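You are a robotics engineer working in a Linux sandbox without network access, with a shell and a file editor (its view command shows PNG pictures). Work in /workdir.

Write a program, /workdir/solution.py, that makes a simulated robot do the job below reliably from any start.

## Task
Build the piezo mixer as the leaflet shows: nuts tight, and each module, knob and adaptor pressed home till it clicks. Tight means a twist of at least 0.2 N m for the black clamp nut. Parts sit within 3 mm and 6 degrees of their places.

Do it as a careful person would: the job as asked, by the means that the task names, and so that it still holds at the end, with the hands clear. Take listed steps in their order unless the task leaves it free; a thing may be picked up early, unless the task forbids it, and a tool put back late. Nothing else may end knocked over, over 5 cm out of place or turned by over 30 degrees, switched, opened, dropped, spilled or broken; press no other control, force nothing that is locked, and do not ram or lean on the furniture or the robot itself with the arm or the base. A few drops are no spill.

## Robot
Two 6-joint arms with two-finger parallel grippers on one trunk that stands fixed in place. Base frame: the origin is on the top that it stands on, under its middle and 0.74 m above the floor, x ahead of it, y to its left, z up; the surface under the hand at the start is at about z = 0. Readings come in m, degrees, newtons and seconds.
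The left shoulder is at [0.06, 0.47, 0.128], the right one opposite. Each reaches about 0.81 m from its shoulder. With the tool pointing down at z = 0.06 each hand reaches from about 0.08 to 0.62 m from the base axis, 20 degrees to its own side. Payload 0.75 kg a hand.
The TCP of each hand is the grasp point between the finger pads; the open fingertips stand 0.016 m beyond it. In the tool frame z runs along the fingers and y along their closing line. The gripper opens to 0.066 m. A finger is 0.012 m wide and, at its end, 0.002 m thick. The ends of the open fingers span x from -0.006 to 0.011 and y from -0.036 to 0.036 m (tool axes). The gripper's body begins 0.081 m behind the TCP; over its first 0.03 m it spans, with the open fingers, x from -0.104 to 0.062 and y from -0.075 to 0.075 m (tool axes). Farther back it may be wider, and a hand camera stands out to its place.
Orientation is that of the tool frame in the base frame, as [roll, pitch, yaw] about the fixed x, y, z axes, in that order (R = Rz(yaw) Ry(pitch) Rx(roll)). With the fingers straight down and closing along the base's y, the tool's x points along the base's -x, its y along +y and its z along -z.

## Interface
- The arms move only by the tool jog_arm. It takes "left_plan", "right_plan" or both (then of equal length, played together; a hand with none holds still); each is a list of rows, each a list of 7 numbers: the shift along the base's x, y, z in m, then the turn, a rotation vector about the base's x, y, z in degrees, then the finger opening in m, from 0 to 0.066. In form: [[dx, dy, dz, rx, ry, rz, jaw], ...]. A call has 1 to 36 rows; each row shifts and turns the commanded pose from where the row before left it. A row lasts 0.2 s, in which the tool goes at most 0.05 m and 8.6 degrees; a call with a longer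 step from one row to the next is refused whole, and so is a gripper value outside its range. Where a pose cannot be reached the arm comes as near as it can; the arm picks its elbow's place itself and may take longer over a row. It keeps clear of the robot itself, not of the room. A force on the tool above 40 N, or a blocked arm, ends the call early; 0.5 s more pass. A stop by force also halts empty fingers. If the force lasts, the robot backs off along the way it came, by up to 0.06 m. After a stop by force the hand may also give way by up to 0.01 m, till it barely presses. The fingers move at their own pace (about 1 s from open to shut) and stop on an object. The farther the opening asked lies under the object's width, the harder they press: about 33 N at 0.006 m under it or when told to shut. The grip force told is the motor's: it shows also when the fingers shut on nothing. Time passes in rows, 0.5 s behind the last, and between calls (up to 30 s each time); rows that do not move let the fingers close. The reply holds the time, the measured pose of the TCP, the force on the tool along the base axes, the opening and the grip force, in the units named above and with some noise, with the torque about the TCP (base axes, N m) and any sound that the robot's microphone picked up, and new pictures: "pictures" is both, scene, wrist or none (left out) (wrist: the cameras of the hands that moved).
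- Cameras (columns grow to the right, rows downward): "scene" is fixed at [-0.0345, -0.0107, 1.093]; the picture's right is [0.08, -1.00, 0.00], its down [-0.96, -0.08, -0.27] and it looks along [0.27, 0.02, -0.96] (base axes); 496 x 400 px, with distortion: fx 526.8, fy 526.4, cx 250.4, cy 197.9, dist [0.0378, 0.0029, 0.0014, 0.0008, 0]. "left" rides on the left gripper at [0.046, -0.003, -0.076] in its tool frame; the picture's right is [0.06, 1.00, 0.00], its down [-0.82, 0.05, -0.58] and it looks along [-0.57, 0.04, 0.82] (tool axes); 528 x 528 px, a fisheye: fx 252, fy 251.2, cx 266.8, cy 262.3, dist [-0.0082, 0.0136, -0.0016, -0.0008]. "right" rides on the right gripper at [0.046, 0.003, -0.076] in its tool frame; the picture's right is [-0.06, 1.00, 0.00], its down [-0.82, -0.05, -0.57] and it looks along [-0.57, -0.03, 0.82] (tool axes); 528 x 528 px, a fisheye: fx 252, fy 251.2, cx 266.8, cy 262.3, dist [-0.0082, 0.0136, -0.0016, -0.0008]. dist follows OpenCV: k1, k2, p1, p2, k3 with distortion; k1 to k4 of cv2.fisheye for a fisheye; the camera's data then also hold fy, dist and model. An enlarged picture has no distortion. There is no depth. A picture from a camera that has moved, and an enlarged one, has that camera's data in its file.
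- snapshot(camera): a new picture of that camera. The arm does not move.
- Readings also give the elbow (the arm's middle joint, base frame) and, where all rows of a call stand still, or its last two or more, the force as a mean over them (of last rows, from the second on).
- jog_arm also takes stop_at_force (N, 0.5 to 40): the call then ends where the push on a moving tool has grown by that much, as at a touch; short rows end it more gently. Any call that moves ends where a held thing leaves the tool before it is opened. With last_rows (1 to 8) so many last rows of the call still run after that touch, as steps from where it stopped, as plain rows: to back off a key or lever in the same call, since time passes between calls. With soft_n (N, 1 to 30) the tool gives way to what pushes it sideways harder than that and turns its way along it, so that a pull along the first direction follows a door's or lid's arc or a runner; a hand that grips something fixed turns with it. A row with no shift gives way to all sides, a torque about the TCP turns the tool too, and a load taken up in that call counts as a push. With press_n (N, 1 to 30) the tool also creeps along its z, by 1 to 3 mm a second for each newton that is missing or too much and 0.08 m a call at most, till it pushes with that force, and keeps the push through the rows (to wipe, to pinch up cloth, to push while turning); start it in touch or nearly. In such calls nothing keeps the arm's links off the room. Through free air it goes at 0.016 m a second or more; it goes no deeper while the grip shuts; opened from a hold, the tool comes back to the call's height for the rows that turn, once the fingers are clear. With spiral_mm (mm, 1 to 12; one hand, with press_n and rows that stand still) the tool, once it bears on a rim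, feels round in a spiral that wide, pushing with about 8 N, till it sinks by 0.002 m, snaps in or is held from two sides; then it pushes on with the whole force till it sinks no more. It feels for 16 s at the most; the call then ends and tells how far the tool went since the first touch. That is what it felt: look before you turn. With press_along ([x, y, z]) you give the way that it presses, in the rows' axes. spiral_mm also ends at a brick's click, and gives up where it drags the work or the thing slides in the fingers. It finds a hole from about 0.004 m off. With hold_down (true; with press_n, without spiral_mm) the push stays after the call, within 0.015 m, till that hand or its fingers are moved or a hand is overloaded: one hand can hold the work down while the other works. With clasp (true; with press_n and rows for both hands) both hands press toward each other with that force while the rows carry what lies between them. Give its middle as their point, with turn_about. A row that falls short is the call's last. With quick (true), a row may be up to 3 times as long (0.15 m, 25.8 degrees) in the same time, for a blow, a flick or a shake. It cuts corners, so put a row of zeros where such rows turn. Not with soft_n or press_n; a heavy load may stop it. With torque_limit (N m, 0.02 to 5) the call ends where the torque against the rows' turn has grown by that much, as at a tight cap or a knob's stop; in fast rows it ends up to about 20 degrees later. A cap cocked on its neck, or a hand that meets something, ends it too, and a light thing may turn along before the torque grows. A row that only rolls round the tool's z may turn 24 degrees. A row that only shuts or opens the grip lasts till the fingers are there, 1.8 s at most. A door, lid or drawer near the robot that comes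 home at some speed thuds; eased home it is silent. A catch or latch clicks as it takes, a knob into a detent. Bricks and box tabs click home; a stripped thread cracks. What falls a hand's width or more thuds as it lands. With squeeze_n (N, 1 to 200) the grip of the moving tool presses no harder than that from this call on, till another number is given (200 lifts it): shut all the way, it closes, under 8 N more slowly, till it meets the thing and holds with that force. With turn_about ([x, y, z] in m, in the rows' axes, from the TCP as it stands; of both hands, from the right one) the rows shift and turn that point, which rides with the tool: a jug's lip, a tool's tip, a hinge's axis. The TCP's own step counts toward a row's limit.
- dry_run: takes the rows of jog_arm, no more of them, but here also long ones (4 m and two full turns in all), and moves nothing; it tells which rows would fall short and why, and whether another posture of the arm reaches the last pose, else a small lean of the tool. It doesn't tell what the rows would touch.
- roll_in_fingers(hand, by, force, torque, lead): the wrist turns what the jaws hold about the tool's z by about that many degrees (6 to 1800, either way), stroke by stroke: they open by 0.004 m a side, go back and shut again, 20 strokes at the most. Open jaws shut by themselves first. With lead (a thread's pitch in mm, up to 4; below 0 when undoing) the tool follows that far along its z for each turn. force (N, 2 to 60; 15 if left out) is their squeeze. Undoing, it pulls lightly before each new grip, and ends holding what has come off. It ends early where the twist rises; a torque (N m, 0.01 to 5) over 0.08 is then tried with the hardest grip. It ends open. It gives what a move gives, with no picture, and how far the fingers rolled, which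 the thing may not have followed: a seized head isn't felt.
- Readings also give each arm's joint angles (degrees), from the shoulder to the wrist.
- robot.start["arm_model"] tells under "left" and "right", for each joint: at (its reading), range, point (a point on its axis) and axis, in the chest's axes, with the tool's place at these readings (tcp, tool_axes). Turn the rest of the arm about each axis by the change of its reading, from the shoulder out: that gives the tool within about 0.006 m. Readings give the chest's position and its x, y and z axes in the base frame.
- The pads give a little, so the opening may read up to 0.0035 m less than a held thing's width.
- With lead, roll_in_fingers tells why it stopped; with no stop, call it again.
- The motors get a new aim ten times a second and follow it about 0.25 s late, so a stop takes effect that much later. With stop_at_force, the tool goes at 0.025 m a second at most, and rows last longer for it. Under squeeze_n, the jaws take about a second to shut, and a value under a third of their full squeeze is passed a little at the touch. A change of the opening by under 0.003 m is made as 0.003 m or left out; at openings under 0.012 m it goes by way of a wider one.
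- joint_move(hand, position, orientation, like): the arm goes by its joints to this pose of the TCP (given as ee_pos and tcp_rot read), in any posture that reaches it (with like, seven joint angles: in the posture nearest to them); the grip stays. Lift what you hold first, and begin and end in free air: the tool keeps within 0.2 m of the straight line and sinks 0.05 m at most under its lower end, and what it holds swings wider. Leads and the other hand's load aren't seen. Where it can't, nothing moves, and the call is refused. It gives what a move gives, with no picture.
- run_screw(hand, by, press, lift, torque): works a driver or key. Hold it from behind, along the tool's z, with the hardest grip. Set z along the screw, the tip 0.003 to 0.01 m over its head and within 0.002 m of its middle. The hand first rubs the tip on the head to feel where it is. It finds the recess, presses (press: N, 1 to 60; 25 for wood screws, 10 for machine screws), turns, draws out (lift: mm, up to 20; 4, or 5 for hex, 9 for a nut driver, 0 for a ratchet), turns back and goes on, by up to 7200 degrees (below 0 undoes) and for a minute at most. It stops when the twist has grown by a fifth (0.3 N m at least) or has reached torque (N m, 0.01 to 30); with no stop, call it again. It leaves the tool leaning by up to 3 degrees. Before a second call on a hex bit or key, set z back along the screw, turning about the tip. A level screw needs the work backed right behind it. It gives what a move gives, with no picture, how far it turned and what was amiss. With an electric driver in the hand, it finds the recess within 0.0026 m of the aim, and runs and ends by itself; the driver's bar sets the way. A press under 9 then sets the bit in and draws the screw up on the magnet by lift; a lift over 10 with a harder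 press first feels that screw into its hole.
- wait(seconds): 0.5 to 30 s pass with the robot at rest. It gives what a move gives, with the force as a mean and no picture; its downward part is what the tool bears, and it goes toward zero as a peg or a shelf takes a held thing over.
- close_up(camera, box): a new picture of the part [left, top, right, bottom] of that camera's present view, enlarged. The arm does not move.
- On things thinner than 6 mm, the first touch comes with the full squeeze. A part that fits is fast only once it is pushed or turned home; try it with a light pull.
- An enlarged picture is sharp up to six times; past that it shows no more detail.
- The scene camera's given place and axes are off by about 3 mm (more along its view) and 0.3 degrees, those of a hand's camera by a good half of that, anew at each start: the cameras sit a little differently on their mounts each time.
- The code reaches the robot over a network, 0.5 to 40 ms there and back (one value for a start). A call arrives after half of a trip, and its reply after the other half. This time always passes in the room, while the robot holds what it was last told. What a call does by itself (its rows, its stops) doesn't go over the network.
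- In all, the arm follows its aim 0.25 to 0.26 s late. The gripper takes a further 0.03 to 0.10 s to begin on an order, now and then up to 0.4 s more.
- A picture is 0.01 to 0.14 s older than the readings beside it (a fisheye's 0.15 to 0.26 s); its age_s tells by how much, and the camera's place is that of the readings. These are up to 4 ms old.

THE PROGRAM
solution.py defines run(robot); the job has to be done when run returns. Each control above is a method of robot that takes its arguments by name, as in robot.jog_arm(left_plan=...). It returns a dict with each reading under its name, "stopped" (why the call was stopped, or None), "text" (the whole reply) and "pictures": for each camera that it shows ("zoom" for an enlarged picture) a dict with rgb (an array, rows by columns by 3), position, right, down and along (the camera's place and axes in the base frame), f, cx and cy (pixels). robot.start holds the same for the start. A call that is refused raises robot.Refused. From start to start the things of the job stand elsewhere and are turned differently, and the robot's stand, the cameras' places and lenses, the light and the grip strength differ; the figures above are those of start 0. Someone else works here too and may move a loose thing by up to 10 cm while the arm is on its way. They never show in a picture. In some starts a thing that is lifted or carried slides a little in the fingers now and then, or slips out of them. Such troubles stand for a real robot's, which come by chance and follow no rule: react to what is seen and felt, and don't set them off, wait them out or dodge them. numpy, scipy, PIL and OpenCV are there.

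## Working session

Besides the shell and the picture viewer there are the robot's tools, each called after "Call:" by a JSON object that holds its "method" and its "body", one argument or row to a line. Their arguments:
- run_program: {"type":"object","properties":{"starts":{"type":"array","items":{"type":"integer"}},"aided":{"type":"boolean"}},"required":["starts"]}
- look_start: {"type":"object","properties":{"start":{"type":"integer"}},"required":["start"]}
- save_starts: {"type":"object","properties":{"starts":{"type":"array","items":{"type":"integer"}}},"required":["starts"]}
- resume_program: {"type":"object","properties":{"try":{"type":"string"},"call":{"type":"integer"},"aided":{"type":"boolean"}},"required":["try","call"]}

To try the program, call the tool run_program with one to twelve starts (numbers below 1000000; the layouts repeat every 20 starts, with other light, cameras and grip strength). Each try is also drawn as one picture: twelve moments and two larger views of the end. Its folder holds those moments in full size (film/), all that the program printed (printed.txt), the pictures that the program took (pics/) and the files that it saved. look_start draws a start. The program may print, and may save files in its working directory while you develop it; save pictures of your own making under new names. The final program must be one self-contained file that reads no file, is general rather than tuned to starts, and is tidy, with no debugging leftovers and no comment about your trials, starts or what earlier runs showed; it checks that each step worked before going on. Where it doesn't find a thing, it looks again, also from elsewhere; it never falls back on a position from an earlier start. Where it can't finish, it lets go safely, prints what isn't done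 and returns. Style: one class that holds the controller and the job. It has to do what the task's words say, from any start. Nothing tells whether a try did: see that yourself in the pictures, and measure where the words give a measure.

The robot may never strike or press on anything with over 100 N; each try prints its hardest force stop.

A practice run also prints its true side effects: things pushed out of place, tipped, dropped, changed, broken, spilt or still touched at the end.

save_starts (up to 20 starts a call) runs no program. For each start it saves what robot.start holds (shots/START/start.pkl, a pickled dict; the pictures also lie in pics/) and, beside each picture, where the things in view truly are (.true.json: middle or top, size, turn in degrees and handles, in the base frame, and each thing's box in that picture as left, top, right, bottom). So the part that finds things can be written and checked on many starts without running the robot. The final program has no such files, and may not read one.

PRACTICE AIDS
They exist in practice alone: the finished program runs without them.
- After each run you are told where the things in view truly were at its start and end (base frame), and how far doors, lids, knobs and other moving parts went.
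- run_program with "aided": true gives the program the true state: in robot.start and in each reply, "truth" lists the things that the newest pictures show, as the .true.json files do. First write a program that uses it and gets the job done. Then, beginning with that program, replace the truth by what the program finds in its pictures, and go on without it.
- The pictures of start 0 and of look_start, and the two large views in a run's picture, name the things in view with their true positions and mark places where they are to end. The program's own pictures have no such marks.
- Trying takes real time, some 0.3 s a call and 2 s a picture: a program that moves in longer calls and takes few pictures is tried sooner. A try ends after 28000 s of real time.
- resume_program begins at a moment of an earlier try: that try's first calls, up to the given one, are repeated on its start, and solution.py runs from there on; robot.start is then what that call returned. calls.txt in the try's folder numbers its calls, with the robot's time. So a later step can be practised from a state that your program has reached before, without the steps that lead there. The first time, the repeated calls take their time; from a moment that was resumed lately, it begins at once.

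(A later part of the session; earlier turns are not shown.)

```bash
cd /workdir && sed -n 1,420p solution.py
```

```text
"""Builds the piezo mixer: five modules, the locking bar, two clamp nuts, five knobs and four adaptors.

The hand cameras are first calibrated on the console. Each part is then found by fitting its shape to the
edges in the pictures, gripped (set down and gripped anew if it lies awkwardly), checked in the fingers,
pressed or screwed home, and looked at once more in its seat.
"""
import functools
import itertools
from types import SimpleNamespace

import cv2
import numpy as np
from scipy.optimize import least_squares
from scipy.spatial.transform import Rotation

# ---------------------------------------------------------------- poses
# Lengths are in mm and angles in degrees; a pose is a 4 x 4 matrix.

X, Y, Z = np.eye(3)


def unit(v):
    return v / np.maximum(np.linalg.norm(v, axis=-1, keepdims=True), 1e-12)


def pose(at=(0, 0, 0), turn=(0, 0, 0)):
    """The pose at a point, turned by a rotation vector or a rotation matrix."""
    result = np.eye(4)
    turn = np.asarray(turn, float)
    result[:3, :3] = turn if turn.ndim == 2 else cv2.Rodrigues(np.radians(turn))[0]
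    result[:3, 3] = at
    return result


def inverse(frame):
    return pose(-frame[:3, :3].T @ frame[:3, 3], frame[:3, :3].T)


def carry(frame, points):
    return np.asarray(points, float) @ frame[:3, :3].T + frame[:3, 3]


def shifted(frame, by):
    return pose(frame[:3, 3] + by, frame[:3, :3])


def upright(frame):
    """A pose that leans a little, set straight."""
    return pose(frame[:3, 3], np.degrees(np.cross(frame[:3, 2], Z))) @ pose(turn=frame[:3, :3])


def turn_of(frame):
    return Rotation.from_matrix(frame[:3, :3]).as_rotvec(degrees=True)


def offset(start, end):
    """Shift and turn from one pose to another, in the axes of the first."""
    step = inverse(start) @ end
    return np.r_[step[:3, 3], turn_of(step)]


def angle_between(a, b):
    return np.degrees(np.arccos(np.clip(unit(a) @ unit(b), -1, 1)))


def heading(v):
    return np.degrees(np.arctan2(v[1], v[0]))


def wrapped(angle):
    return (angle + 180) % 360 - 180


# ---------------------------------------------------------------- cameras

def view_of(picture):
    """A picture with its lens and its camera's pose as the robot reads it."""
    axes = np.column_stack([picture["right"], picture["down"], picture["along"]])
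    u, _, vt = np.linalg.svd(axes)
    return SimpleNamespace(
        rgb=picture["rgb"],
        soft=cv2.GaussianBlur(picture["rgb"].astype(np.float32), (0, 0), 0.9),
        size=np.array(picture["rgb"].shape[1::-1]),
        focal=np.array([picture["f"], picture.get("fy", picture["f"])]),
        centre=np.array([picture["cx"], picture["cy"]]),
        dist=list(picture["dist"]) if picture.get("model") == "fisheye" else None,
        pose=pose(1000 * np.asarray(picture["position"]), u @ vt),
        ridges={})


def project(view, points):
    """Pixels of points given in the camera's frame."""
    flat, depth = points[:, :2], points[:, 2:]
    if view.dist:
        radius = np.maximum(np.linalg.norm(flat, axis=1, keepdims=True), 1e-9)
        theta = np.arctan2(radius, depth)
        flat = flat / radius * theta * np.polyval([*view.dist[::-1], 1], np.minimum(theta, 1.3) ** 2)
    else:
        flat = flat / np.maximum(depth, 1e-3)
    return flat * view.focal + view.centre


def rays(view, pixels):
    """Unit directions, in the camera's frame, of pixels."""
    aim = np.asarray(pixels, float).reshape(-1, 2)
    flat = (aim - view.centre) / view.focal
    if not view.dist:
        return unit(np.column_stack([flat, np.ones(len(flat))]))
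    for _ in range(4):
        theta = np.linalg.norm(flat, axis=1, keepdims=True)
        result = np.hstack([flat * np.sinc(theta / np.pi), np.cos(theta)])
        flat = flat + (aim - project(view, result)) / view.focal
    return result


def in_picture(view, pixels, margin=4):
    inside = np.all((pixels > margin) & (pixels < view.size - 1 - margin), axis=1)
    if view.dist:
        inside &= np.linalg.norm((pixels - view.centre) / view.focal, axis=1) < 1.04
    return inside


def sample(image, pixels):
    """Interpolated values of an image at an array of pixels."""
    grid = pixels.reshape(len(pixels), -1, 2).astype(np.float32)
    values = cv2.remap(image, grid, None, cv2.INTER_LINEAR, borderMode=cv2.BORDER_REPLICATE)
    return values.reshape(pixels.shape[:-1] + image.shape[2:])


# ---------------------------------------------------------------- shapes

def line_points(a, b, step):
    a, b = np.array(a, float), np.array(b, float)
    count = max(1, round(np.linalg.norm(b - a) / step))
    return np.hstack([a + np.outer((np.arange(count) + 0.5) / count, b - a), np.tile(unit(b - a), (count, 1))])


def frame_points(x0, x1, y0, y1, z, step):
    corners = [(x0, y0, z), (x1, y0, z), (x1, y1, z), (x0, y1, z)]
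    return np.vstack([line_points(corners[i - 1], corners[i], step) for i in range(4)])


def ring_points(x, y, radius, z, step):
    angles = np.linspace(0, 2 * np.pi, max(10, round(2 * np.pi * radius / step)), endpoint=False)
    c, s, zero = np.cos(angles), np.sin(angles), np.zeros(len(angles))
    return np.column_stack([x + radius * c, y + radius * s, z + zero, -s, c, zero])


def shape(step, boxes=(), rods=(), frames=(), rings=()):
    """A solid of boxes (x0, x1, y0, y1, z0, z1) and upright rods (x, y, radius, z0, z1).

    Its edges, and the frames and rings drawn on it, are sampled as points with tangents.
    """
    edges = [frame_points(*frame, step) for frame in frames] + [ring_points(*ring, step) for ring in rings]
    for x0, x1, y0, y1, z0, z1 in boxes:
        edges += [frame_points(x0, x1, y0, y1, z, step) for z in (z0, z1)]
        edges += [line_points((x, y, z0), (x, y, z1), step) for x in (x0, x1) for y in (y0, y1)]
    for x, y, radius, z0, z1 in rods:
        edges += [ring_points(x, y, radius, z, step) for z in (z0, z1)]
    return solid_of(step, np.array(boxes, float).reshape(-1, 3, 2), list(rods), np.vstack(edges))


def solid_of(step, boxes, rods, edges):
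    low, high = edges[:, :3].min(axis=0), edges[:, :3].max(axis=0)
    return SimpleNamespace(step=step, boxes=boxes, rods=rods, edges=edges,
                           low=low, high=high, middle=(low + high) / 2, radius=np.linalg.norm(high - low) / 2)


def moved(solid, by):
    rods = [rod + np.array([by[0], by[1], 0, by[2], by[2]]) for rod in solid.rods]
    return solid_of(solid.step, solid.boxes + by[:, None], rods, solid.edges + np.r_[by, 0, 0, 0])


def joined(first, second):
    return solid_of(first.step, np.vstack([first.boxes, second.boxes]), first.rods + second.rods,
                    np.vstack([first.edges, second.edges]))


def distance(solid, points):
    """How far each point, given in a shape's frame, lies outside it; negative inside."""
    beyond = [np.abs(points - box.mean(axis=1)) - (box[:, 1] - box[:, 0]) / 2 for box in solid.boxes]
    beyond += [np.column_stack([np.hypot(points[:, 0] - x, points[:, 1] - y) - radius,
                                np.abs(points[:, 2] - (z0 + z1) / 2) - (z1 - z0) / 2])
               for x, y, radius, z0, z1 in solid.rods]
    return np.min([np.linalg.norm(np.maximum(b, 0), axis=1) + np.minimum(b.max(axis=1), 0) for b in beyond], axis=0)


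def clearance(balls, things, least=30.0):
    """The smallest gap between balls (x, y, z, radius) and (shape, pose) pairs, if it is under the least so far."""
    for solid, frame in things:
        points = (balls[:, :3] - frame[:3, 3]) @ frame[:3, :3]
        near = np.maximum(solid.low - points, points - solid.high).max(axis=1) - balls[:, 3] < max(least, 0)
        if near.any():
            least = min(least, (distance(solid, points[near]) - balls[near, 3]).min())
    return least


def cast(solid, eye, directions, shrink=0.0):
    """For each piece of a shape and each ray from the eye: how many direction lengths away it is hit."""
    d = np.where(np.abs(directions) < 1e-9, 1e-9, directions)
    hits = []
    for box in solid.boxes:
        a, b = (box[:, 0] + shrink - eye) / d, (box[:, 1] - shrink - eye) / d
        near, far = np.minimum(a, b).max(axis=1), np.maximum(a, b).min(axis=1)
        hits.append(np.where((near < far) & (near > 0), near, np.inf))
    for x, y, radius, z0, z1 in solid.rods:
        away = eye[:2] - (x, y)
        square = (d[:, :2] ** 2).sum(axis=1)
        middle = -(d[:, :2] @ away) / square
        half = np.sqrt(np.maximum(middle ** 2 - (away @ away - (radius - shrink) ** 2) / square, 0))
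        a, b = (z0 + shrink - eye[2]) / d[:, 2], (z1 - shrink - eye[2]) / d[:, 2]
        near, far = np.maximum(middle - half, np.minimum(a, b)), np.minimum(middle + half, np.maximum(a, b))
        hits.append(np.where((near < far) & (near > 0), near, np.inf))
    return np.array(hits)


def covered(others, points, shrink=0.0):
    """Which points of the camera's frame lie behind one of the (shape, pose in that frame) pairs."""
    result = np.zeros(len(points), bool)
    for solid, frame in others:
        middle = carry(frame, solid.middle)
        nearest = np.clip(points @ middle / (points * points).sum(axis=1), 0, 1)[:, None] * points
        near = np.linalg.norm(nearest - middle, axis=1) < solid.radius + 2 * abs(shrink)
        if near.any():
            result[near] |= cast(solid, inverse(frame)[:3, 3], points[near] @ frame[:3, :3], shrink).min(axis=0) < 1
    return result


def visible_edges(view, solid, frame, others=()):
    """The edge samples that the camera sees of a shape whose pose in the camera's frame is given."""
    eye = inverse(frame)[:3, 3]
    edges = [solid.edges]
    for x, y, radius, z0, z1 in solid.rods:
        away = eye[:2] - (x, y)
        if np.linalg.norm(away) > 1.2 * radius:
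            spread = np.arccos(radius / np.linalg.norm(away))
            for angle in np.arctan2(away[1], away[0]) + np.array([-spread, spread]):
                foot = (x + radius * np.cos(angle), y + radius * np.sin(angle))
                edges.append(line_points((*foot, z0), (*foot, z1), solid.step))
    edges = np.vstack(edges)
    edges = edges[in_picture(view, project(view, carry(frame, edges[:, :3])))]
    edges = edges[cast(solid, eye, edges[:, :3] - eye, 0.03).min(axis=0) > 1]
    return edges[~covered(others, carry(frame, edges[:, :3]), -1.0)]


def free_mask(view, things, margin):
    """Which pixels of a picture show none of the (shape, pose) pairs, each grown by a margin."""
    width, height = view.size // 3
    pixels = np.dstack(np.meshgrid(np.arange(width), np.arange(height))).reshape(-1, 2) * 3 + 1
    points = 1000 * rays(view, pixels)
    back = inverse(view.pose)
    free = in_picture(view, pixels) & (points[:, 2] > 580)
    free[free] = ~covered([(s, back @ f) for s, f in things], points[free], -margin)
    return cv2.resize(free.reshape(height, width).astype(np.float32), tuple(view.size.tolist()))


def edge_pixels(view, frame, edges):
    """Pixels and image normals of edge samples."""
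    pixels = project(view, carry(frame, edges[:, :3]))
    along = unit(project(view, carry(frame, edges[:, :3] + 0.1 * edges[:, 3:])) - pixels)
    return pixels, along[:, ::-1] * (1, -1)


# ---------------------------------------------------------------- fitting shapes to pictures

def solitude(frame, edges, cell):
    """Weights under which edge samples that fall on one another in the picture count only once."""
    cells = np.floor(unit(carry(frame, edges[:, :3]))[:, :2] * np.linalg.norm(carry(frame, edges[0, :3])) / cell) @ (1, 1e4)
    _, which, count = np.unique(cells, return_inverse=True, return_counts=True)
    return 1 / count[which]


def find_edges(view, pixels, normals, reach):
    """How far along each normal the picture's edge lies, and how clear it is (0 to 1)."""
    steps = np.arange(-np.ceil(reach) - 2, np.ceil(reach) + 3)
    line = pixels[:, None] + steps[:, None] * normals[:, None]
    along = 1.5 * normals[:, None, ::-1] * (1, -1)
    profile = (sample(view.soft, line) + sample(view.soft, line + along) + sample(view.soft, line - along)) / 3
    slope = np.linalg.norm(profile[:, 2:] - profile[:, :-2], axis=2) / 2
    before, here, after = slope[:, :-2], slope[:, 1:-1], slope[:, 2:]
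    steps = steps[2:-2]
    clear = np.where((here >= before) & (here > after), here ** 2 / (here ** 2 + 16), 0)
    pick = np.arange(len(pixels)), np.argmax(
        clear * (here + 1) ** 0.2 * np.exp(-0.8 * (steps / reach) ** 2), axis=1)
    bend = np.minimum(before[pick] - 2 * here[pick] + after[pick], -1e-6)
    return steps[pick[1]] + np.clip((before[pick] - after[pick]) / (2 * bend), -0.5, 0.5), clear[pick]


def fit_edges(sights, solid, start, spread, reaches=(10, 7, 5, 3.5, 2.5, 2), anchor=None, axes=np.eye(4)):
    """Move a shape until its edges lie on those in the pictures.

    sights are (view, things in the way), all in the frame of start, the shape's pose to begin with.
    spread tells how far the result may be from the anchor, by shift and turn along the axes of a pose.
    The result holds the pose, the share of the visible edges that were found, and a score.
    """
    frame, anchor = start, start if anchor is None else anchor
    axes = np.kron(np.eye(2), axes[:3, :3].T @ start[:3, :3])
    stiffness = axes.T @ np.diag(1 / np.asarray(spread, float) ** 2) @ axes
    for reach in reaches:
        rows = []
        for view, others in sights:
            back = inverse(view.pose)
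            local = back @ frame
            edges = visible_edges(view, solid, local, [(s, back @ f) for s, f in others])
            if len(edges) < 6:
                continue
            pixels, normals = edge_pixels(view, local, edges)
            pull = np.column_stack([((project(view, carry(local, edges[:, :3] + 0.01 * axis)) - pixels)
                                     * normals).sum(axis=1) / 0.01 for axis in (X, Y, Z)])
            noise = np.maximum(0.2 * np.linalg.norm(pull, axis=1), 0.5)
            rows.append(np.column_stack([pull, np.radians(np.cross(edges[:, :3], pull)), noise,
                                         *find_edges(view, pixels, normals, reach),
                                         solitude(local, edges, max(solid.step, 1.5)), normals]))
        if not rows:
            return SimpleNamespace(pose=start, share=0.0, score=0.0)
        table = np.vstack(rows)
        slope, (noise, gap, clear, alone), normals = table[:, :6], table[:, 6:10].T, table[:, 10:]
        drawn = offset(frame, anchor)
        step = np.zeros(6)
        for scale in np.maximum(reach * np.array([0.8, 0.4, 0.25, 0.2]), 0.8):
            weight = alone * clear / (1 + ((gap - slope @ step) / scale) ** 2) ** 2
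            weight *= min(1, 40 * len(rows) / (weight.sum() + 1e-6)) / np.maximum(noise, scale / 2) ** 2
            step = np.linalg.solve(slope.T @ (weight[:, None] * slope) + stiffness,
                                   slope.T @ (weight * gap) + stiffness @ drawn)
        frame = frame @ pose(step[:3], step[3:])
    found = np.minimum(2 * clear, 1) * np.exp(-0.5 * ((gap - slope @ step) / np.maximum(0.8 * noise, 1)) ** 2)
    facing = alone * (normals @ unit(np.array([(1, 0), (1, 1), (0, 1), (-1, 1)], float)).T).T ** 4
    weakest = ((facing @ found + 1) / (facing.sum(axis=1) + 2)).min()
    share = (alone @ found / alone.sum() + weakest) / 2
    return SimpleNamespace(pose=frame, share=share, score=max(solid.step, 1.5) * alone.sum() * share ** 3)


def gradients(image):
    """The products xx, xy and yy of an image's slopes, summed over its colours."""
    gx, gy = (cv2.Sobel(image, cv2.CV_32F, *order, scale=1 / 8) for order in ((1, 0), (0, 1)))
    return (gx * gx).sum(axis=2), (gx * gy).sum(axis=2), (gy * gy).sum(axis=2)


def corner_map(view, mask, size):
    """How strongly edges of more than one direction meet around each pixel, counting those in the mask."""
    xx, xy, yy = gradients(view.soft)
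    weight = mask / (xx + yy + 60)
    xx, xy, yy = (cv2.GaussianBlur(product * weight, (0, 0), size) for product in (xx, xy, yy))
    return (xx + yy) / 2 - np.hypot((xx - yy) / 2, xy)


def ridge_maps(view, shrink):
    """How clearly an edge runs through each pixel of the shrunken picture, for eight directions."""
    if shrink not in view.ridges:
        small = cv2.resize(view.soft, None, fx=1 / shrink, fy=1 / shrink, interpolation=cv2.INTER_AREA)
        xx, xy, yy = gradients(small)
        maps = []
        for angle in np.arange(8) * np.pi / 4:
            lead = np.maximum((xx - yy) * np.float32(np.cos(angle)) + xy * np.float32(2 * np.sin(angle)), 0)
            maps.append(cv2.GaussianBlur(lead / (xx + yy + 25), (0, 0), 0.8))
        view.ridges[shrink] = np.array(maps)
    return view.ridges[shrink]


def slide_edges(view, solid, frame, others, reach, shrink, keep=3):
    """The best few (score, pose) found by sliding a shape's outline over the picture by up to reach pixels."""
    edges = visible_edges(view, solid, frame, others)
    if len(edges) < 6:
        return []
    edges = edges[::1 + len(edges) // 400]
    pixels, normals = edge_pixels(view, frame, edges)
    span = int(np.ceil(reach / shrink))
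    maps = np.pad(ridge_maps(view, shrink), ((0, 0), (span, span + 1), (span, span + 1)))
    cells = np.round((pixels + 0.5) / shrink - 0.5).astype(int)
    bins = np.round(np.arctan2(normals[:, 1], normals[:, 0]) / (np.pi / 8)).astype(int) % 8
    score = np.zeros((2 * span + 1, 2 * span + 1), np.float32)
    weights = solitude(frame, edges, max(solid.step, 3))
    weights = weights / np.sqrt(np.bincount(bins // 2, weights)[bins // 2] + 3)
    for (u, v), direction, weight in zip(cells, bins, (weights / weights.sum()).astype(np.float32)):
        score += weight * maps[direction, v:v + 2 * span + 1, u:u + 2 * span + 1]
    rows, columns = np.nonzero(score == cv2.dilate(score, np.ones((5, 5))))
    middle = pixels.mean(axis=0)
    found = []
    for i in np.argsort(-score[rows, columns])[:keep]:
        before, after = rays(view, [middle, middle + shrink * (np.array([columns[i], rows[i]]) - span)])
        pivot = carry(frame, edges[:, :3]).mean(axis=0)
        moved = pose(turn=unit(np.cross(before, after)) * angle_between(before, after))
        found.append((score[rows[i], columns[i]], shifted(frame, carry(moved, pivot) - pivot)))
    return found


def painted_pixels(view, solid, frame, pieces, others):
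    """The colours of the pixels at which the camera sees certain pieces of a shape."""
    back = inverse(view.pose)
    local = back @ frame
    outline = project(view, carry(local, solid.edges[:, :3]))
    pixels = np.dstack(np.meshgrid(*np.linspace(outline.min(axis=0), outline.max(axis=0), 60).T)).reshape(-1, 2)
    directions = rays(view, pixels)
    hits = cast(solid, inverse(local)[:3, 3], directions @ local[:3, :3], 0.6)
    depth = hits.min(axis=0)
    seen = in_picture(view, pixels) & np.isfinite(depth) & np.isin(hits.argmin(axis=0), pieces)
    seen[seen] = ~covered([(s, back @ f) for s, f in others], directions[seen] * depth[seen, None], -1.5)
    return sample(view.soft, pixels)[seen]


def level(view, frame, like):
    """A pose moved along the camera's line of sight to the height of another."""
    ray = frame[:3, 3] - view.pose[:3, 3]
    return shifted(frame, ray * (like[2, 3] - frame[2, 3]) / min(ray[2], -0.3 * np.linalg.norm(ray)))


NO_FIT = SimpleNamespace(pose=None, share=0.0, score=0.0)


def best_of(*fits):
    return max(fits, key=lambda fit: fit.score, default=NO_FIT)


# ---------------------------------------------------------------- planning

def cheapest_way(cost, toll):
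    """The cheapest chain of moves from rest 0 to rest 1, if each costs a toll and cost[rest, hold] at both ends.

    Gives the total and the (rest, hold) pairs at the ends of the moves, or None.
    """
```

```bash
cd /workdir && sed -n 420,900p solution.py
```

```text
    """
    left = np.where(np.arange(len(cost)) == 1, 0, np.inf)
    for _ in range(5):
        onward = (cost[1:] + left[1:, None]).min(axis=0)
        left = np.minimum(left, (cost + onward).min(axis=1) + toll)
    if np.isinf(left[0]):
        return None
    rest, ends = 0, []
    while rest != 1:
        hold = (cost[rest] + onward).argmin()
        ends.append((rest, hold))
        rest = 1 + (cost[1:, hold] + left[1:]).argmin()
        ends.append((rest, hold))
    return left[0], ends


# ---------------------------------------------------------------- arms

STIFFNESS = np.array([3.15, 4.9, 6.9, 1.09, 3.4, 0.6])     # N m for each degree that a joint is held back
FINEST = np.array([0.08, 0.2, 0.12, 0.15, 0.15, 0.2])      # joint steps too small to be worth turning back for
RUN_UP = np.array([0.3, -0.7, -0.8, -0.6, 1.2, 0.4])       # joint steps back to where a fine move sets out from
STRIDE = np.array([2, 2, 1.5, 1, 1, 1]) / 6.5              # rows of a call for each degree of a joint
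OPEN, SPARES = 66.0, (14, 10, 7)                          # the jaws' widest, and their play around a part
PLAY = (4, 0.7, 4, 0.5, 8, 0.5)                           # how a held part may shift and turn along the tool's axes
APPROACH, LIFT = 45.0, 50.0                               # a part is neared along the fingers and lifted straight up


def read_pose(reply, side):
    turn = Rotation.from_euler("xyz", reply[side + "_tcp_rot"], degrees=True).as_matrix()
    return pose(1000 * np.array(reply[side + "_ee_pos"]), turn)


def arm_of(start, side):
    """The build and the state of one arm."""
    model = start["arm_model"][side]
    points = 1000 * np.array(model["point"])
    upper, ranges = points[3] - points[1], np.delete(np.array(model["range"]), 2, axis=0)
    lens = view_of(start["pictures"][side])
    read = read_pose(start, side)
    out = np.cross(model["axis"][1], Z)
    arm = SimpleNamespace(
        side=side, sign=1 if side == "left" else -1,
        shoulder=points[1] + 1000 * np.array(start["chest position"]),
        lengths=np.linalg.norm([upper, points[5] - points[3], 1000 * np.array(model["tcp"]) - points[5]], axis=1),
        crook=np.degrees(np.arctan2(upper @ out, upper[2])) - model["at"][1],
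        low=np.maximum(ranges[:, 0] + 6, [-180, -180, 20, -120, 18, -180]), high=ranges[:, 1] - 6,
        lens=lens, mount=inverse(read) @ lens.pose,
        error=np.zeros(12), fixes=[], read=read, pose=read,
        jaw=OPEN, gap=OPEN, force=np.zeros(3), twist=0.0, held=None, hold=None, parked=False)
    rebase(arm)
    return arm


def rebase(arm):
    """Take the commanded pose to be the one that holds the arm where it is."""
    arm.aim, arm.meant, arm.way, arm.bias = arm.read, joints(arm, arm.read), np.zeros(6), np.zeros(6)
    arm.bias = shortfall(command(arm), arm.read)


def links(arm, q):
    """The frames at the shoulder, the elbow, the wrist and the TCP for joint angles q."""
    shoulder = pose(arm.shoulder, q[0] * Z)
    elbow = shoulder @ pose(turn=(q[1] + arm.crook) * Y) @ pose(arm.lengths[0] * Z, (q[2] - arm.crook) * Y)
    wrist = elbow @ pose(arm.lengths[1] * Z, q[3] * Z)
    return shoulder, elbow, wrist, wrist @ pose(turn=q[4] * Y) @ pose(arm.lengths[2] * Z, q[5] * Z)


def joints(arm, tool):
    """Joint angles for a pose of the TCP, or an array of poses; beyond its reach the arm is taken as stretched."""
    upper, fore, hand = arm.lengths
    x, y, z = np.moveaxis(tool[..., :3, 3] - hand * tool[..., :3, 2] - arm.shoulder, -1, 0)
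    swing = np.arctan2(y, x)
    bend = np.arccos(np.clip((x * x + y * y + z * z - upper ** 2 - fore ** 2) / (2 * upper * fore), -1, 1))
    lean = np.arctan2(np.hypot(x, y), z) - np.arctan2(fore * np.sin(bend), upper + fore * np.cos(bend))
    tx, ty, up = np.moveaxis(tool[..., :3, :3], (-2, -1), (0, 1))
    out, side = np.cos(swing) * tx + np.sin(swing) * ty, np.cos(swing) * ty - np.sin(swing) * tx
    down = np.cos(lean + bend) * out - np.sin(lean + bend) * up
    ahead = np.sin(lean + bend) * out + np.cos(lean + bend) * up
    wrist = np.arctan2(side[2], down[2]), np.arccos(np.clip(ahead[2], -1, 1)), np.arctan2(ahead[1], -ahead[0])
    return np.degrees(np.stack([swing, lean, bend, *wrist], axis=-1)) + arm.crook * np.array([0, -1, 1, 0, 0, 0])


def command(arm, lead=0):
    """The commanded pose under which the soft joints come to the angles that they are meant to have.

    They sag under the arm's weight, and friction holds each one back from the way that it last went.
    """
    upper, fore = np.sin(np.radians(arm.meant[1] + np.array([arm.crook, arm.meant[2]])))
    weight = upper + 0.55 * fore
    sag = np.array([0, 0.2 + 1.05 * weight, 0.7 * fore - 0.3, 0, 0, 0])
    friction = np.array([0.15, 0.48 + 0.62 * weight, 0.4, 0.13, 0.16, 0.13])
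    return shifted(links(arm, arm.meant - sag + arm.way * friction + lead)[3] @ pose(turn=arm.bias[3:]), arm.bias[:3])


def shortfall(have, want):
    """What a pose lacks of another: a shift along the base's axes and a turn about its own."""
    return np.r_[(want - have)[:3, 3], offset(have, want)[3:]]


def intended(arm):
    """Where the TCP would truly be if the joints had done as they were meant to."""
    return links(arm, arm.meant + arm.error[:6])[3]


def leverage(arm, q, point):
    """The joints' torques (N m) for each newton along x, y and z at a point that rides with the tool."""
    local = carry(inverse(links(arm, q)[3]), point)
    return np.array([carry(links(arm, q + nudge)[3], local) - point for nudge in 0.01 * np.eye(6)]) / np.radians(10)


def true_pose(arm, read, error):
    return links(arm, joints(arm, read) + error[:6])[3]


def true_camera(arm, read, camera, error):
    """Where a hand's camera truly is, given the joints' offsets and the error of its mount."""
    return true_pose(arm, read, error) @ pose(error[6:9], error[9:]) @ inverse(read) @ camera


def slack(arm, tool):
    """How far, in degrees, the joints stay inside their working range at a pose; negative if out of it."""
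    q = joints(arm, tool)
    return np.minimum(q - arm.low, arm.high - q).min(axis=-1)


def tilt_of(tool):
    """How far the fingers are from pointing straight down."""
    return np.degrees(np.arccos(np.clip(-tool[..., 2, 2], -1, 1)))


def strain(arm, tools):
    """How awkward it is to work at each of some poses, coming and going included; infinite if out of reach."""
    least = np.min([slack(arm, t) for t in (tools, tools @ pose(-APPROACH * Z), pose(LIFT * Z) @ tools)], axis=0)
    cost = (np.maximum(15 - least, 0) / 5) ** 2 + (tilt_of(tools) / 40) ** 2 + (joints(arm, tools)[..., 5] / 150) ** 2
    return np.where((least > 1) & (tilt_of(tools) < 56) & (np.abs(tools[..., 2, 1]) < 0.7), cost, np.inf)


def cramp_of(room):
    """How awkward it is to work with so little room."""
    return np.where(room > -10, (np.maximum(7 - room, 0) / 2.5) ** 2 + 25 * np.maximum(-room, 0), np.inf)


def hand_pose(at, yaw=0.0, lean=0.0):
    """Fingers down at a point. At yaw 0 they close along y; lean turns them about their closing line."""
    return pose(at, yaw * Z) @ pose(turn=(180 + lean) * Y)


def between(start, end, pace, swing):
    """Poses on the straight way from one to another, at most a pace and a swing apart."""
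    way = shortfall(start, end)
    count = int(max(np.linalg.norm(way[:3]) / pace, np.linalg.norm(way[3:]) / swing)) + 1
    return [shifted(start @ pose(turn=t * way[3:]), t * way[:3]) for t in np.arange(1, count + 1) / count]


# ---------------------------------------------------------------- the kit
# x points away from the robot. The console's, the rack's and the bar's origins lie on their tops,
# a module's under its plate, a knob's and a nut's at the bottom, an adaptor's at the foot of its body.

COLOURS = ("red", "yellow", "green", "blue", "white")
SLOTS = (72, 36, 0, -36, -72)
JACKS = [(-54, y) for y in SLOTS[:4]]
STUDS = [(56, 106), (56, -106)]
RACK_HOLES = (66, 22, -22, -66)


def console_shape(step):
    return shape(
        step, boxes=[(-75, 75, -122, 122, -35, 0)],
        rods=[(*jack, 7.5, 0, 2) for jack in JACKS]
        + [(*stud, *rod) for stud in STUDS for rod in ((7, 0, 3.3), (3, 3.3, 31))],
        frames=[frame for y in SLOTS for frame in ((-12.6, 52.6, y - 12.6, y + 12.6, 0),
                                                   (-34, -27, y - 13, y + 13, 0.3))],
        rings=[(*jack, 4.7, 2) for jack in JACKS] + [(*stud, 2, 32.5) for stud in STUDS])


def module_shape(step):
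    return shape(step, boxes=[(-32, 32, -12, 12, -24.4, 0), (-42, 43, -17, 17, 0, 2.5), (-1.8, 21.8, -6, 6, 2.5, 18)],
                 rods=[(-25, 0, 5, 2.5, 4.3), (-25, 0, 3, 4.3, 13.9)], frames=[(-30, 30, -10, 10, -26.4)],
                 rings=[(-25, 0, 2, 14.9)])


def knob_shape(step):
    return shape(step, rods=[(0, 0, 9.5, 0, 16.6), (0, 0, 8.3, 17.8, 17.85)], rings=[(0, 0, 9.5, 10.4), (0, 0, 3.1, 0)])


def nut_shape(step):
    return shape(step, rods=[(0, 0, 12.65, 3.5, 14), (0, 0, 7, 0, 3.5)], rings=[(0, 0, 3.5, 14)])


def bar_shape(step):
    return shape(step, boxes=[(-7, 7, -118, 118, -12, 0)], rings=[(0, y, 4, 0) for _, y in STUDS])


def adaptor_shape(step):
    return shape(step, rods=[(0, 0, 3.17, -25, 0), (0, 0, 6.9, 0, 25.7), (0, 0, 4.1, 25.7, 34)], rings=[(0, 0, 1.7, 34)])


def rack_shape(step):
    return shape(step, boxes=[(-12, 12, -82, 82, -28, 0)])


def finger_shape(gap):
    """Both fingers in the tool's frame, as stairs of boxes."""
    boxes = []
    for low, high in ((8, 16), (-2, 8), (-14, -2), (-30, -14), (-48, -30), (-75, -48)):
        back = 16 - (low + high) / 2
        wide, thick = 5.5 + 0.3 * back, min(2 + 0.33 * back, 21)
        boxes += [(2 - wide, 2 + wide, *sorted((side * gap / 2, side * (gap / 2 + thick))), low, high)
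                  for side in (-1, 1)]
    return shape(12, boxes=boxes)


@functools.lru_cache
def hand_balls(gap):
    """The hand's surface as balls in the tool's frame; they swell with the distance from the fingertips."""
    corners = lambda x0, x1, y0, y1, z: [(x, y, z) for x in (x0, x1) for y in (y0, y1)]
    slices = []
    for back in (0, 3, 6, 9, 13, 17, 22, 28, 35, 43, 52, 62, 74, 88):
        wide, thick = 5.3 + 0.3 * back, min(2 + 0.33 * back, 21)
        slices += [(2.5 - wide, 2.5 + wide, side * gap / 2, side * (gap / 2 + thick), 16 - back) for side in (-1, 1)]
    for *sides, z0, z1 in ((-32, 32, -75, 75, -110, -75), (32, 62, -22, 22, -115, -70),
                           (-106, -32, -25, 25, -140, -92), (-45, 45, -45, 45, -240, -110)):
        slices += [(*sides, z) for z in np.linspace(z0, z1, 2 + (z1 - z0) // 25)]
    points = np.vstack([np.vstack([corners(*s), frame_points(*s, 3.5 + (16 - s[4]) / 9)[:, :3]]) for s in slices])
    return np.column_stack([points, np.clip(0.07 * (6 - points[:, 2]), 0, 10)])


MAT_TOP, CONSOLE_TOP = 9.0, 44.5
CONSOLE, RACK = console_shape(2), rack_shape(3)
MAT = shape(10, boxes=[(-160, 160, -340, 340, -MAT_TOP, 0)])
LEAFLET = shape(8, boxes=[(0, 3, -210, 210, 0, 297)])
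WALLS = shape(200, boxes=[(370, 600, -900, 900, 0, 900), (305, 600, -900, 900, 330, 440),  # from the mat; with the sill
                          (-900, 600, -900, -640, 0, 900)])
POLE = shape(50, rods=[(0, 0, 50, 0, 90), (0, 0, 25, 90, 800)])
ARM_BASE = shape(50, rods=[(0, 0, 120, 0, 60), (0, 0, 85, 60, 170)])


HUES = unit(np.array([(1, -0.05), (0.1, -1), (-0.9, -0.43), (-0.62, 0.78)]))  # as log(R / G) and log(B / G)
PALEST = np.array([0.2, 0.2, 0.2, 0.33])                                      # below these a part is white


def tint_of(colours):
    """How strongly some pixels show red, yellow, green and blue; glare may have bleached most of them."""
    if len(colours) < 30:
        return np.zeros(4)
    chroma = np.log((colours[:, [0, 2]] + 8) / (colours[:, [1]] + 8))
    return np.percentile(chroma @ HUES.T - np.abs(chroma @ (HUES[:, ::-1] * (1, -1)).T), 75, axis=0)


def colour_of(tint):
    return COLOURS[np.argmax(np.r_[tint - PALEST, 0])]


def knob_way_up(view, frame):
    """A knob's pose, turned over if the end that faces the camera calls for it: only the bottom has a hole."""
    local = inverse(view.pose) @ frame
    facing = -unit(carry(local, (0, 0, 9))) @ local[:3, 2]
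    light = [np.median(sample(view.soft, project(view, carry(local, ring_points(0, 0, r, 17.85 * (facing > 0), 1)[:, :3])))
                       .sum(axis=1)) for r in (1.5, 5.5)]
    if abs(facing) > 0.35 and (light[0] < 0.85 * light[1]) == (facing > 0):
        return frame @ pose(17.85 * Z, 180 * X)
    return frame


def resting(solid, turn):
    """The pose of a shape that lies on the origin, turned by a rotation vector."""
    frame = pose(turn=turn)
    return shifted(frame, -carry(frame, solid.middle) * (1, 1, 0) - carry(frame, solid.edges[:, :3])[:, 2].min() * Z)


def grips(at, yaws, leans, depth, width):
    """Poses of the TCP in a part's frame, with the fingertips a depth beyond a point and the width they meet."""
    return [(hand_pose(at, yaw, sign * lean) @ pose((-2.5, 0, depth - 16)), width)
            for yaw in yaws for lean in leans for sign in ((1, -1) if lean else (1,))]


def kind_of(name, make, step, symmetry, tilts, rests, holds, seats, entry, top=None, painted=()):
    """All that is known of one kind of part.

    symmetry: turning it by this angle about its z changes nothing. tilts: how it may be found lying.
    rests: how it may be set down. entry: its height over the seat when it first meets the console.
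    top: where to press on it till it clicks. painted: the pieces of its shape that show its colour.
    """
    solid = make(step)

    def lying(tilts, step):
        yaws = lambda tilt: range(0, 360 if tilt % 180 else max(symmetry, step), step)
        return [pose(turn=yaw * Z) @ resting(solid, tilt * X) for tilt in tilts for yaw in yaws(tilt)]

    widths, holds = [width for _, width in holds], np.array([hold for hold, _ in holds])
    rests, spins = np.array(lying(rests, 30)), np.array([pose(turn=spin * Z) for spin in range(0, 360, symmetry)])
    return SimpleNamespace(
        name=name, shape=solid, rough=make(3 * step), round=symmetry < 20, painted=painted,
        spins=spins,
        lies=lying(tilts, 20 if solid.radius < 30 else 10 if solid.radius < 80 else 4), rests=rests,
        holds=holds, widths=widths,
        seats={label: pose(at) for label, at in seats.items()}, entry=entry, top=top)


MODULE = kind_of(
    "module", module_shape, 1.5, 360, (0, 78, -78), (0, 78, -78),
    grips((10, 0, 11.5), (0, 180), (0, 10, 20), 6.5, 12)
    + grips((10, 0, 11.5), (90, -90), (0, 15, 33, 39, 45, 58, 72), 5.5, 23.6)
    + [(pose((10, 0, -4.2), side * 90 * X) @ hold, width)
       for side in (1, -1) for hold, width in grips((0, 0, 0), (0, 180), (0, 15, 30), 4, 44.4)],
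    {colour: (20, y, 0) for colour, y in zip(COLOURS, SLOTS)}, 26.4, painted=(1, 2))
BAR = kind_of(
    "locking bar", bar_shape, 2, 180, (0,), (0,),
    [hold for y in (0, 18, -18) for hold in grips((0, y, -4), (90,), (0, 10, 20, 30), 4, 14)],
    {"only": (56, 0, 15)}, 29.5)
NUT = kind_of(
    "clamp nut", nut_shape, 0.8, 15, (0, 30), (0,),
    grips((-2, 0, 10), (0,), (0, 15, 30, 45), 4.5, 25.6),
    {side: (*stud, 15) for side, stud in zip(("left", "right"), STUDS)}, 17.5)
KNOB = kind_of(
    "knob", knob_shape, 0.7, 15, (0, 90, 180), (0, 90),
    grips((0, 0, 10), (0,), (0, 10, 20, 40, 45, 50, 70, 90, 135, 160), 4.5, 19),
    {colour: (-5, y, 5) for colour, y in zip(COLOURS, SLOTS)}, 9.9, top=(0, 0, 17.85), painted=(0, 1))
ADAPTOR = kind_of(
    "adaptor", adaptor_shape, 0.8, 15, (90,), (90,),
    grips((0, 0, 17), (0,), (0, 10, 20, 40, 45, 50, 90), 4, 13.8),
    {f"IN {n + 1}": (*jack, 3) for n, jack in enumerate(JACKS)}, 25, top=(0, 0, 34))
PUSH = 33     # the most with which a part is pressed home, N
NUDGE = 15    # and with which the bar is helped down its studs
TWIST = 0.3   # what a tight nut must withstand by the wrist's reading, N m
STROKE = 320  # how far the wrist turns a nut with one grip
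STEPS = (MODULE, BAR, NUT, KNOB, ADAPTOR)


class Setback(Exception):
    """A step did not work out; the job goes on from what is then seen."""


class MixerBuilder:
    """Controls both arms, keeps track of what stands where, and does the job."""

    def __init__(self, robot):
        self.robot = robot
        self.arms = {side: arm_of(robot.start, side) for side in ("left", "right")}
        self.console = self.mat = self.leaflet = self.rack = None
        self.built = CONSOLE   # the console with all that has been fitted to it
        self.parts = []        # the loose parts that have been found
        self.unfilled = {kind.name: dict(kind.seats) for kind in STEPS}
        self.clicked = False
        self.setbacks = 0      # since a part last went home
        self.attempt = None    # the arm and the pose at which it is about to work
        self.failures = []     # the attempts that went wrong
        self.last_seen = None  # where a part went missing
        self.examined = []

    # ------------------------------------------------------------ what stands where

    def things(self, but=None):
        """Shape and pose of all that is known to stand on the table."""
        fixtures = [(self.built, self.console), (RACK, self.rack), (MAT, self.mat), (WALLS, self.mat),
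                    (LEAFLET, self.leaflet), (POLE, pose()),
                    *((ARM_BASE, pose(arm.shoulder * (1, 1, 0))) for arm in self.arms.values())]
        return [(solid, frame) for solid, frame in fixtures if frame is not None] + self.loose(but)

    def loose(self, but=None):
        return [(part.kind.shape, part.pose) for part in self.parts if part is not but]

    def lose(self, part):
        """Forget a part that is no longer where it was known to be."""
        self.parts = [other for other in self.parts if other is not part]
        self.last_seen = part.pose[:3, 3]

    def room(self, arm, tool, things, jaw=None):
        """How much room the hand, its load and the forearm have at a pose."""
        hand = hand_balls(round(jaw or (arm.gap if arm.held else arm.jaw)))
        _, elbow, wrist, _ = links(arm, joints(arm, tool))
        balls = [np.column_stack([carry(tool, hand[:, :3]), hand[:, 3]]),
                 np.column_stack([np.linspace(wrist[:3, 3], elbow[:3, 3], 8), [50] * 7 + [105]])]
        if arm.held and not jaw:
            points = carry(tool @ inverse(arm.hold), arm.held.kind.rough.edges[:, :3])
            balls.append(np.column_stack([points, np.zeros(len(points))]))
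        balls = np.vstack(balls)
        return clearance(balls, things, min(30, (balls[:, 2] - balls[:, 3]).min()))

    # ------------------------------------------------------------ moving

    def call(self, control, **arguments):
        try:
            reply = getattr(self.robot, control)(**arguments)
        except self.robot.Refused as refusal:
            raise Setback(f"the robot refused a call: {refusal}") from None
        for side, arm in self.arms.items():
            if side + "_ee_pos" in reply:
                arm.read = read_pose(reply, side)
                arm.pose = true_pose(arm, arm.read, arm.error)
                arm.gap = 1000 * reply[side + "_finger_gap"]
                arm.force = np.array(reply[side + "_force"])
                arm.twist = reply[side + "_torque"][2]
                if arm.held:
                    arm.held.pose = arm.pose @ inverse(arm.hold)
        self.clicked |= "snap" in reply["text"] or "click" in reply["text"]
        return reply

    def send(self, arm, aims, swing=8.3, **options):
        """Run the commanded pose through a list of poses; tells whether a stop that was asked for has ended it."""
        aims = [arm.aim] + [aim for start, end in zip([arm.aim, *aims], aims) for aim in between(start, end, 48, swing)]
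        for first in range(0, len(aims) - 1, 36):
            batch = aims[first:first + 37]
            rows = [[*((end - start)[:3, 3] / 1000).tolist(), *turn_of(end @ inverse(start)).tolist(), arm.jaw / 1000]
                    for start, end in zip(batch, batch[1:])]
            reply = self.call("jog_arm", **{arm.side + "_plan": rows}, **options)
            arm.aim = batch[-1]
            trouble = reply["stopped"] or "out of reach" in reply["text"] and "out of reach"
            if trouble or "is now the measured one" in reply["text"]:
                rebase(arm)
            if arm.held and (arm.gap < arm.held.width - 5 or "left the tool" in str(trouble)):
                part, arm.held, self.attempt = arm.held, None, None
                self.lose(part)
                raise Setback(f"the {part.kind.name} slipped out of the {arm.side} hand")
            if trouble and ("spiral_mm" in options or "torque_limit" in options and "torque" in trouble):
                return True
            if trouble:
                raise Setback(f"the {arm.side} hand stopped: {trouble}")
        return False

    def follow(self, arm, path):
        """Lead the joints along a path. Where one turns back, its friction is taken up first."""
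        aims = []
        for q in np.clip(path, arm.low - 5, arm.high + 5) - arm.error[:6]:
            before, arm.way = arm.way, np.clip(arm.way + (q - arm.meant) / FINEST, -1, 1)
            if np.abs(arm.way - before)[1:3].max() > 1:
                aims.append(command(arm))
            arm.meant = q
            aims.append(command(arm))
        self.send(arm, aims + aims[-1:])

    def learn(self, arm, gain):
        arm.bias = arm.bias + gain * shortfall(arm.read, links(arm, arm.meant)[3])

    def glide(self, arm, goal, pace=12.0):
        """Move straight to a pose."""
        self.follow(arm, [joints(arm, step) for step in between(intended(arm), goal, pace, 5)])

    def settle(self, arm, goal, within, tries=6):
        """Come down on a pose, each time with the same run-up, until the hand rests close enough to it."""
        q = joints(arm, goal)
        for attempt in range(tries):
            if attempt:
                self.learn(arm, max(1 / attempt, 0.5))
            self.follow(arm, [joints(arm, step) for step in between(intended(arm), links(arm, q + RUN_UP)[3], 10, 5)]
                        + [q + RUN_UP * share for share in (1, 0.8, 0.6, 0.4, 0.2, 0)])
            miss = shortfall(arm.pose, goal)
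            if np.hypot(*miss[:2]) < within * (1 + 0.1 * attempt) and abs(miss[2]) < 1.2 and np.abs(miss[3:]).max() < 0.7:
                return

    def relax(self, arm):
        """Stop leaning on the joints' friction, which gives way as soon as the fingers or the wrist shake the arm."""
        arm.way = 0.4 * arm.way
        self.send(arm, [command(arm)])

    def roll(self, arm, by, pace=20.0, **options):
        """Turn the last joint alone; tells whether the twist has stopped it."""
        aims = []
        for _ in range(3):
            arm.meant = arm.meant + by / 3 * np.eye(6)[5]
            aims.append(command(arm))
        return self.send(arm, aims, pace, **options)

    def lower(self, arm, depth, pace=3.0):
        """Sink by up to some depth, a step at a time; tells whether something has stopped the hand."""
        start, force = intended(arm), arm.force[2]
        head_start = (arm.pose - start)[2, 3]
        for step in between(start, shifted(start, -depth * Z), pace, 5):
            self.glide(arm, step, 1.6)
            lag = (arm.pose - step)[2, 3] - head_start
            if lag > 4.5 or arm.force[2] - force > 5:
                return True
        return False

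    def feel(self, arm, within):
        """Feel round for a hole in which the held part can sink."""
        self.send(arm, [arm.aim] * 8, press_n=9, press_along=[0, 0, -1], spiral_mm=within)

    def bear(self, arm, effort):
        """Exert a force from the height that the hand is at; the softness of the joints meters it."""
        here = shifted(intended(arm), (arm.pose - intended(arm))[2, 3] * Z)
```

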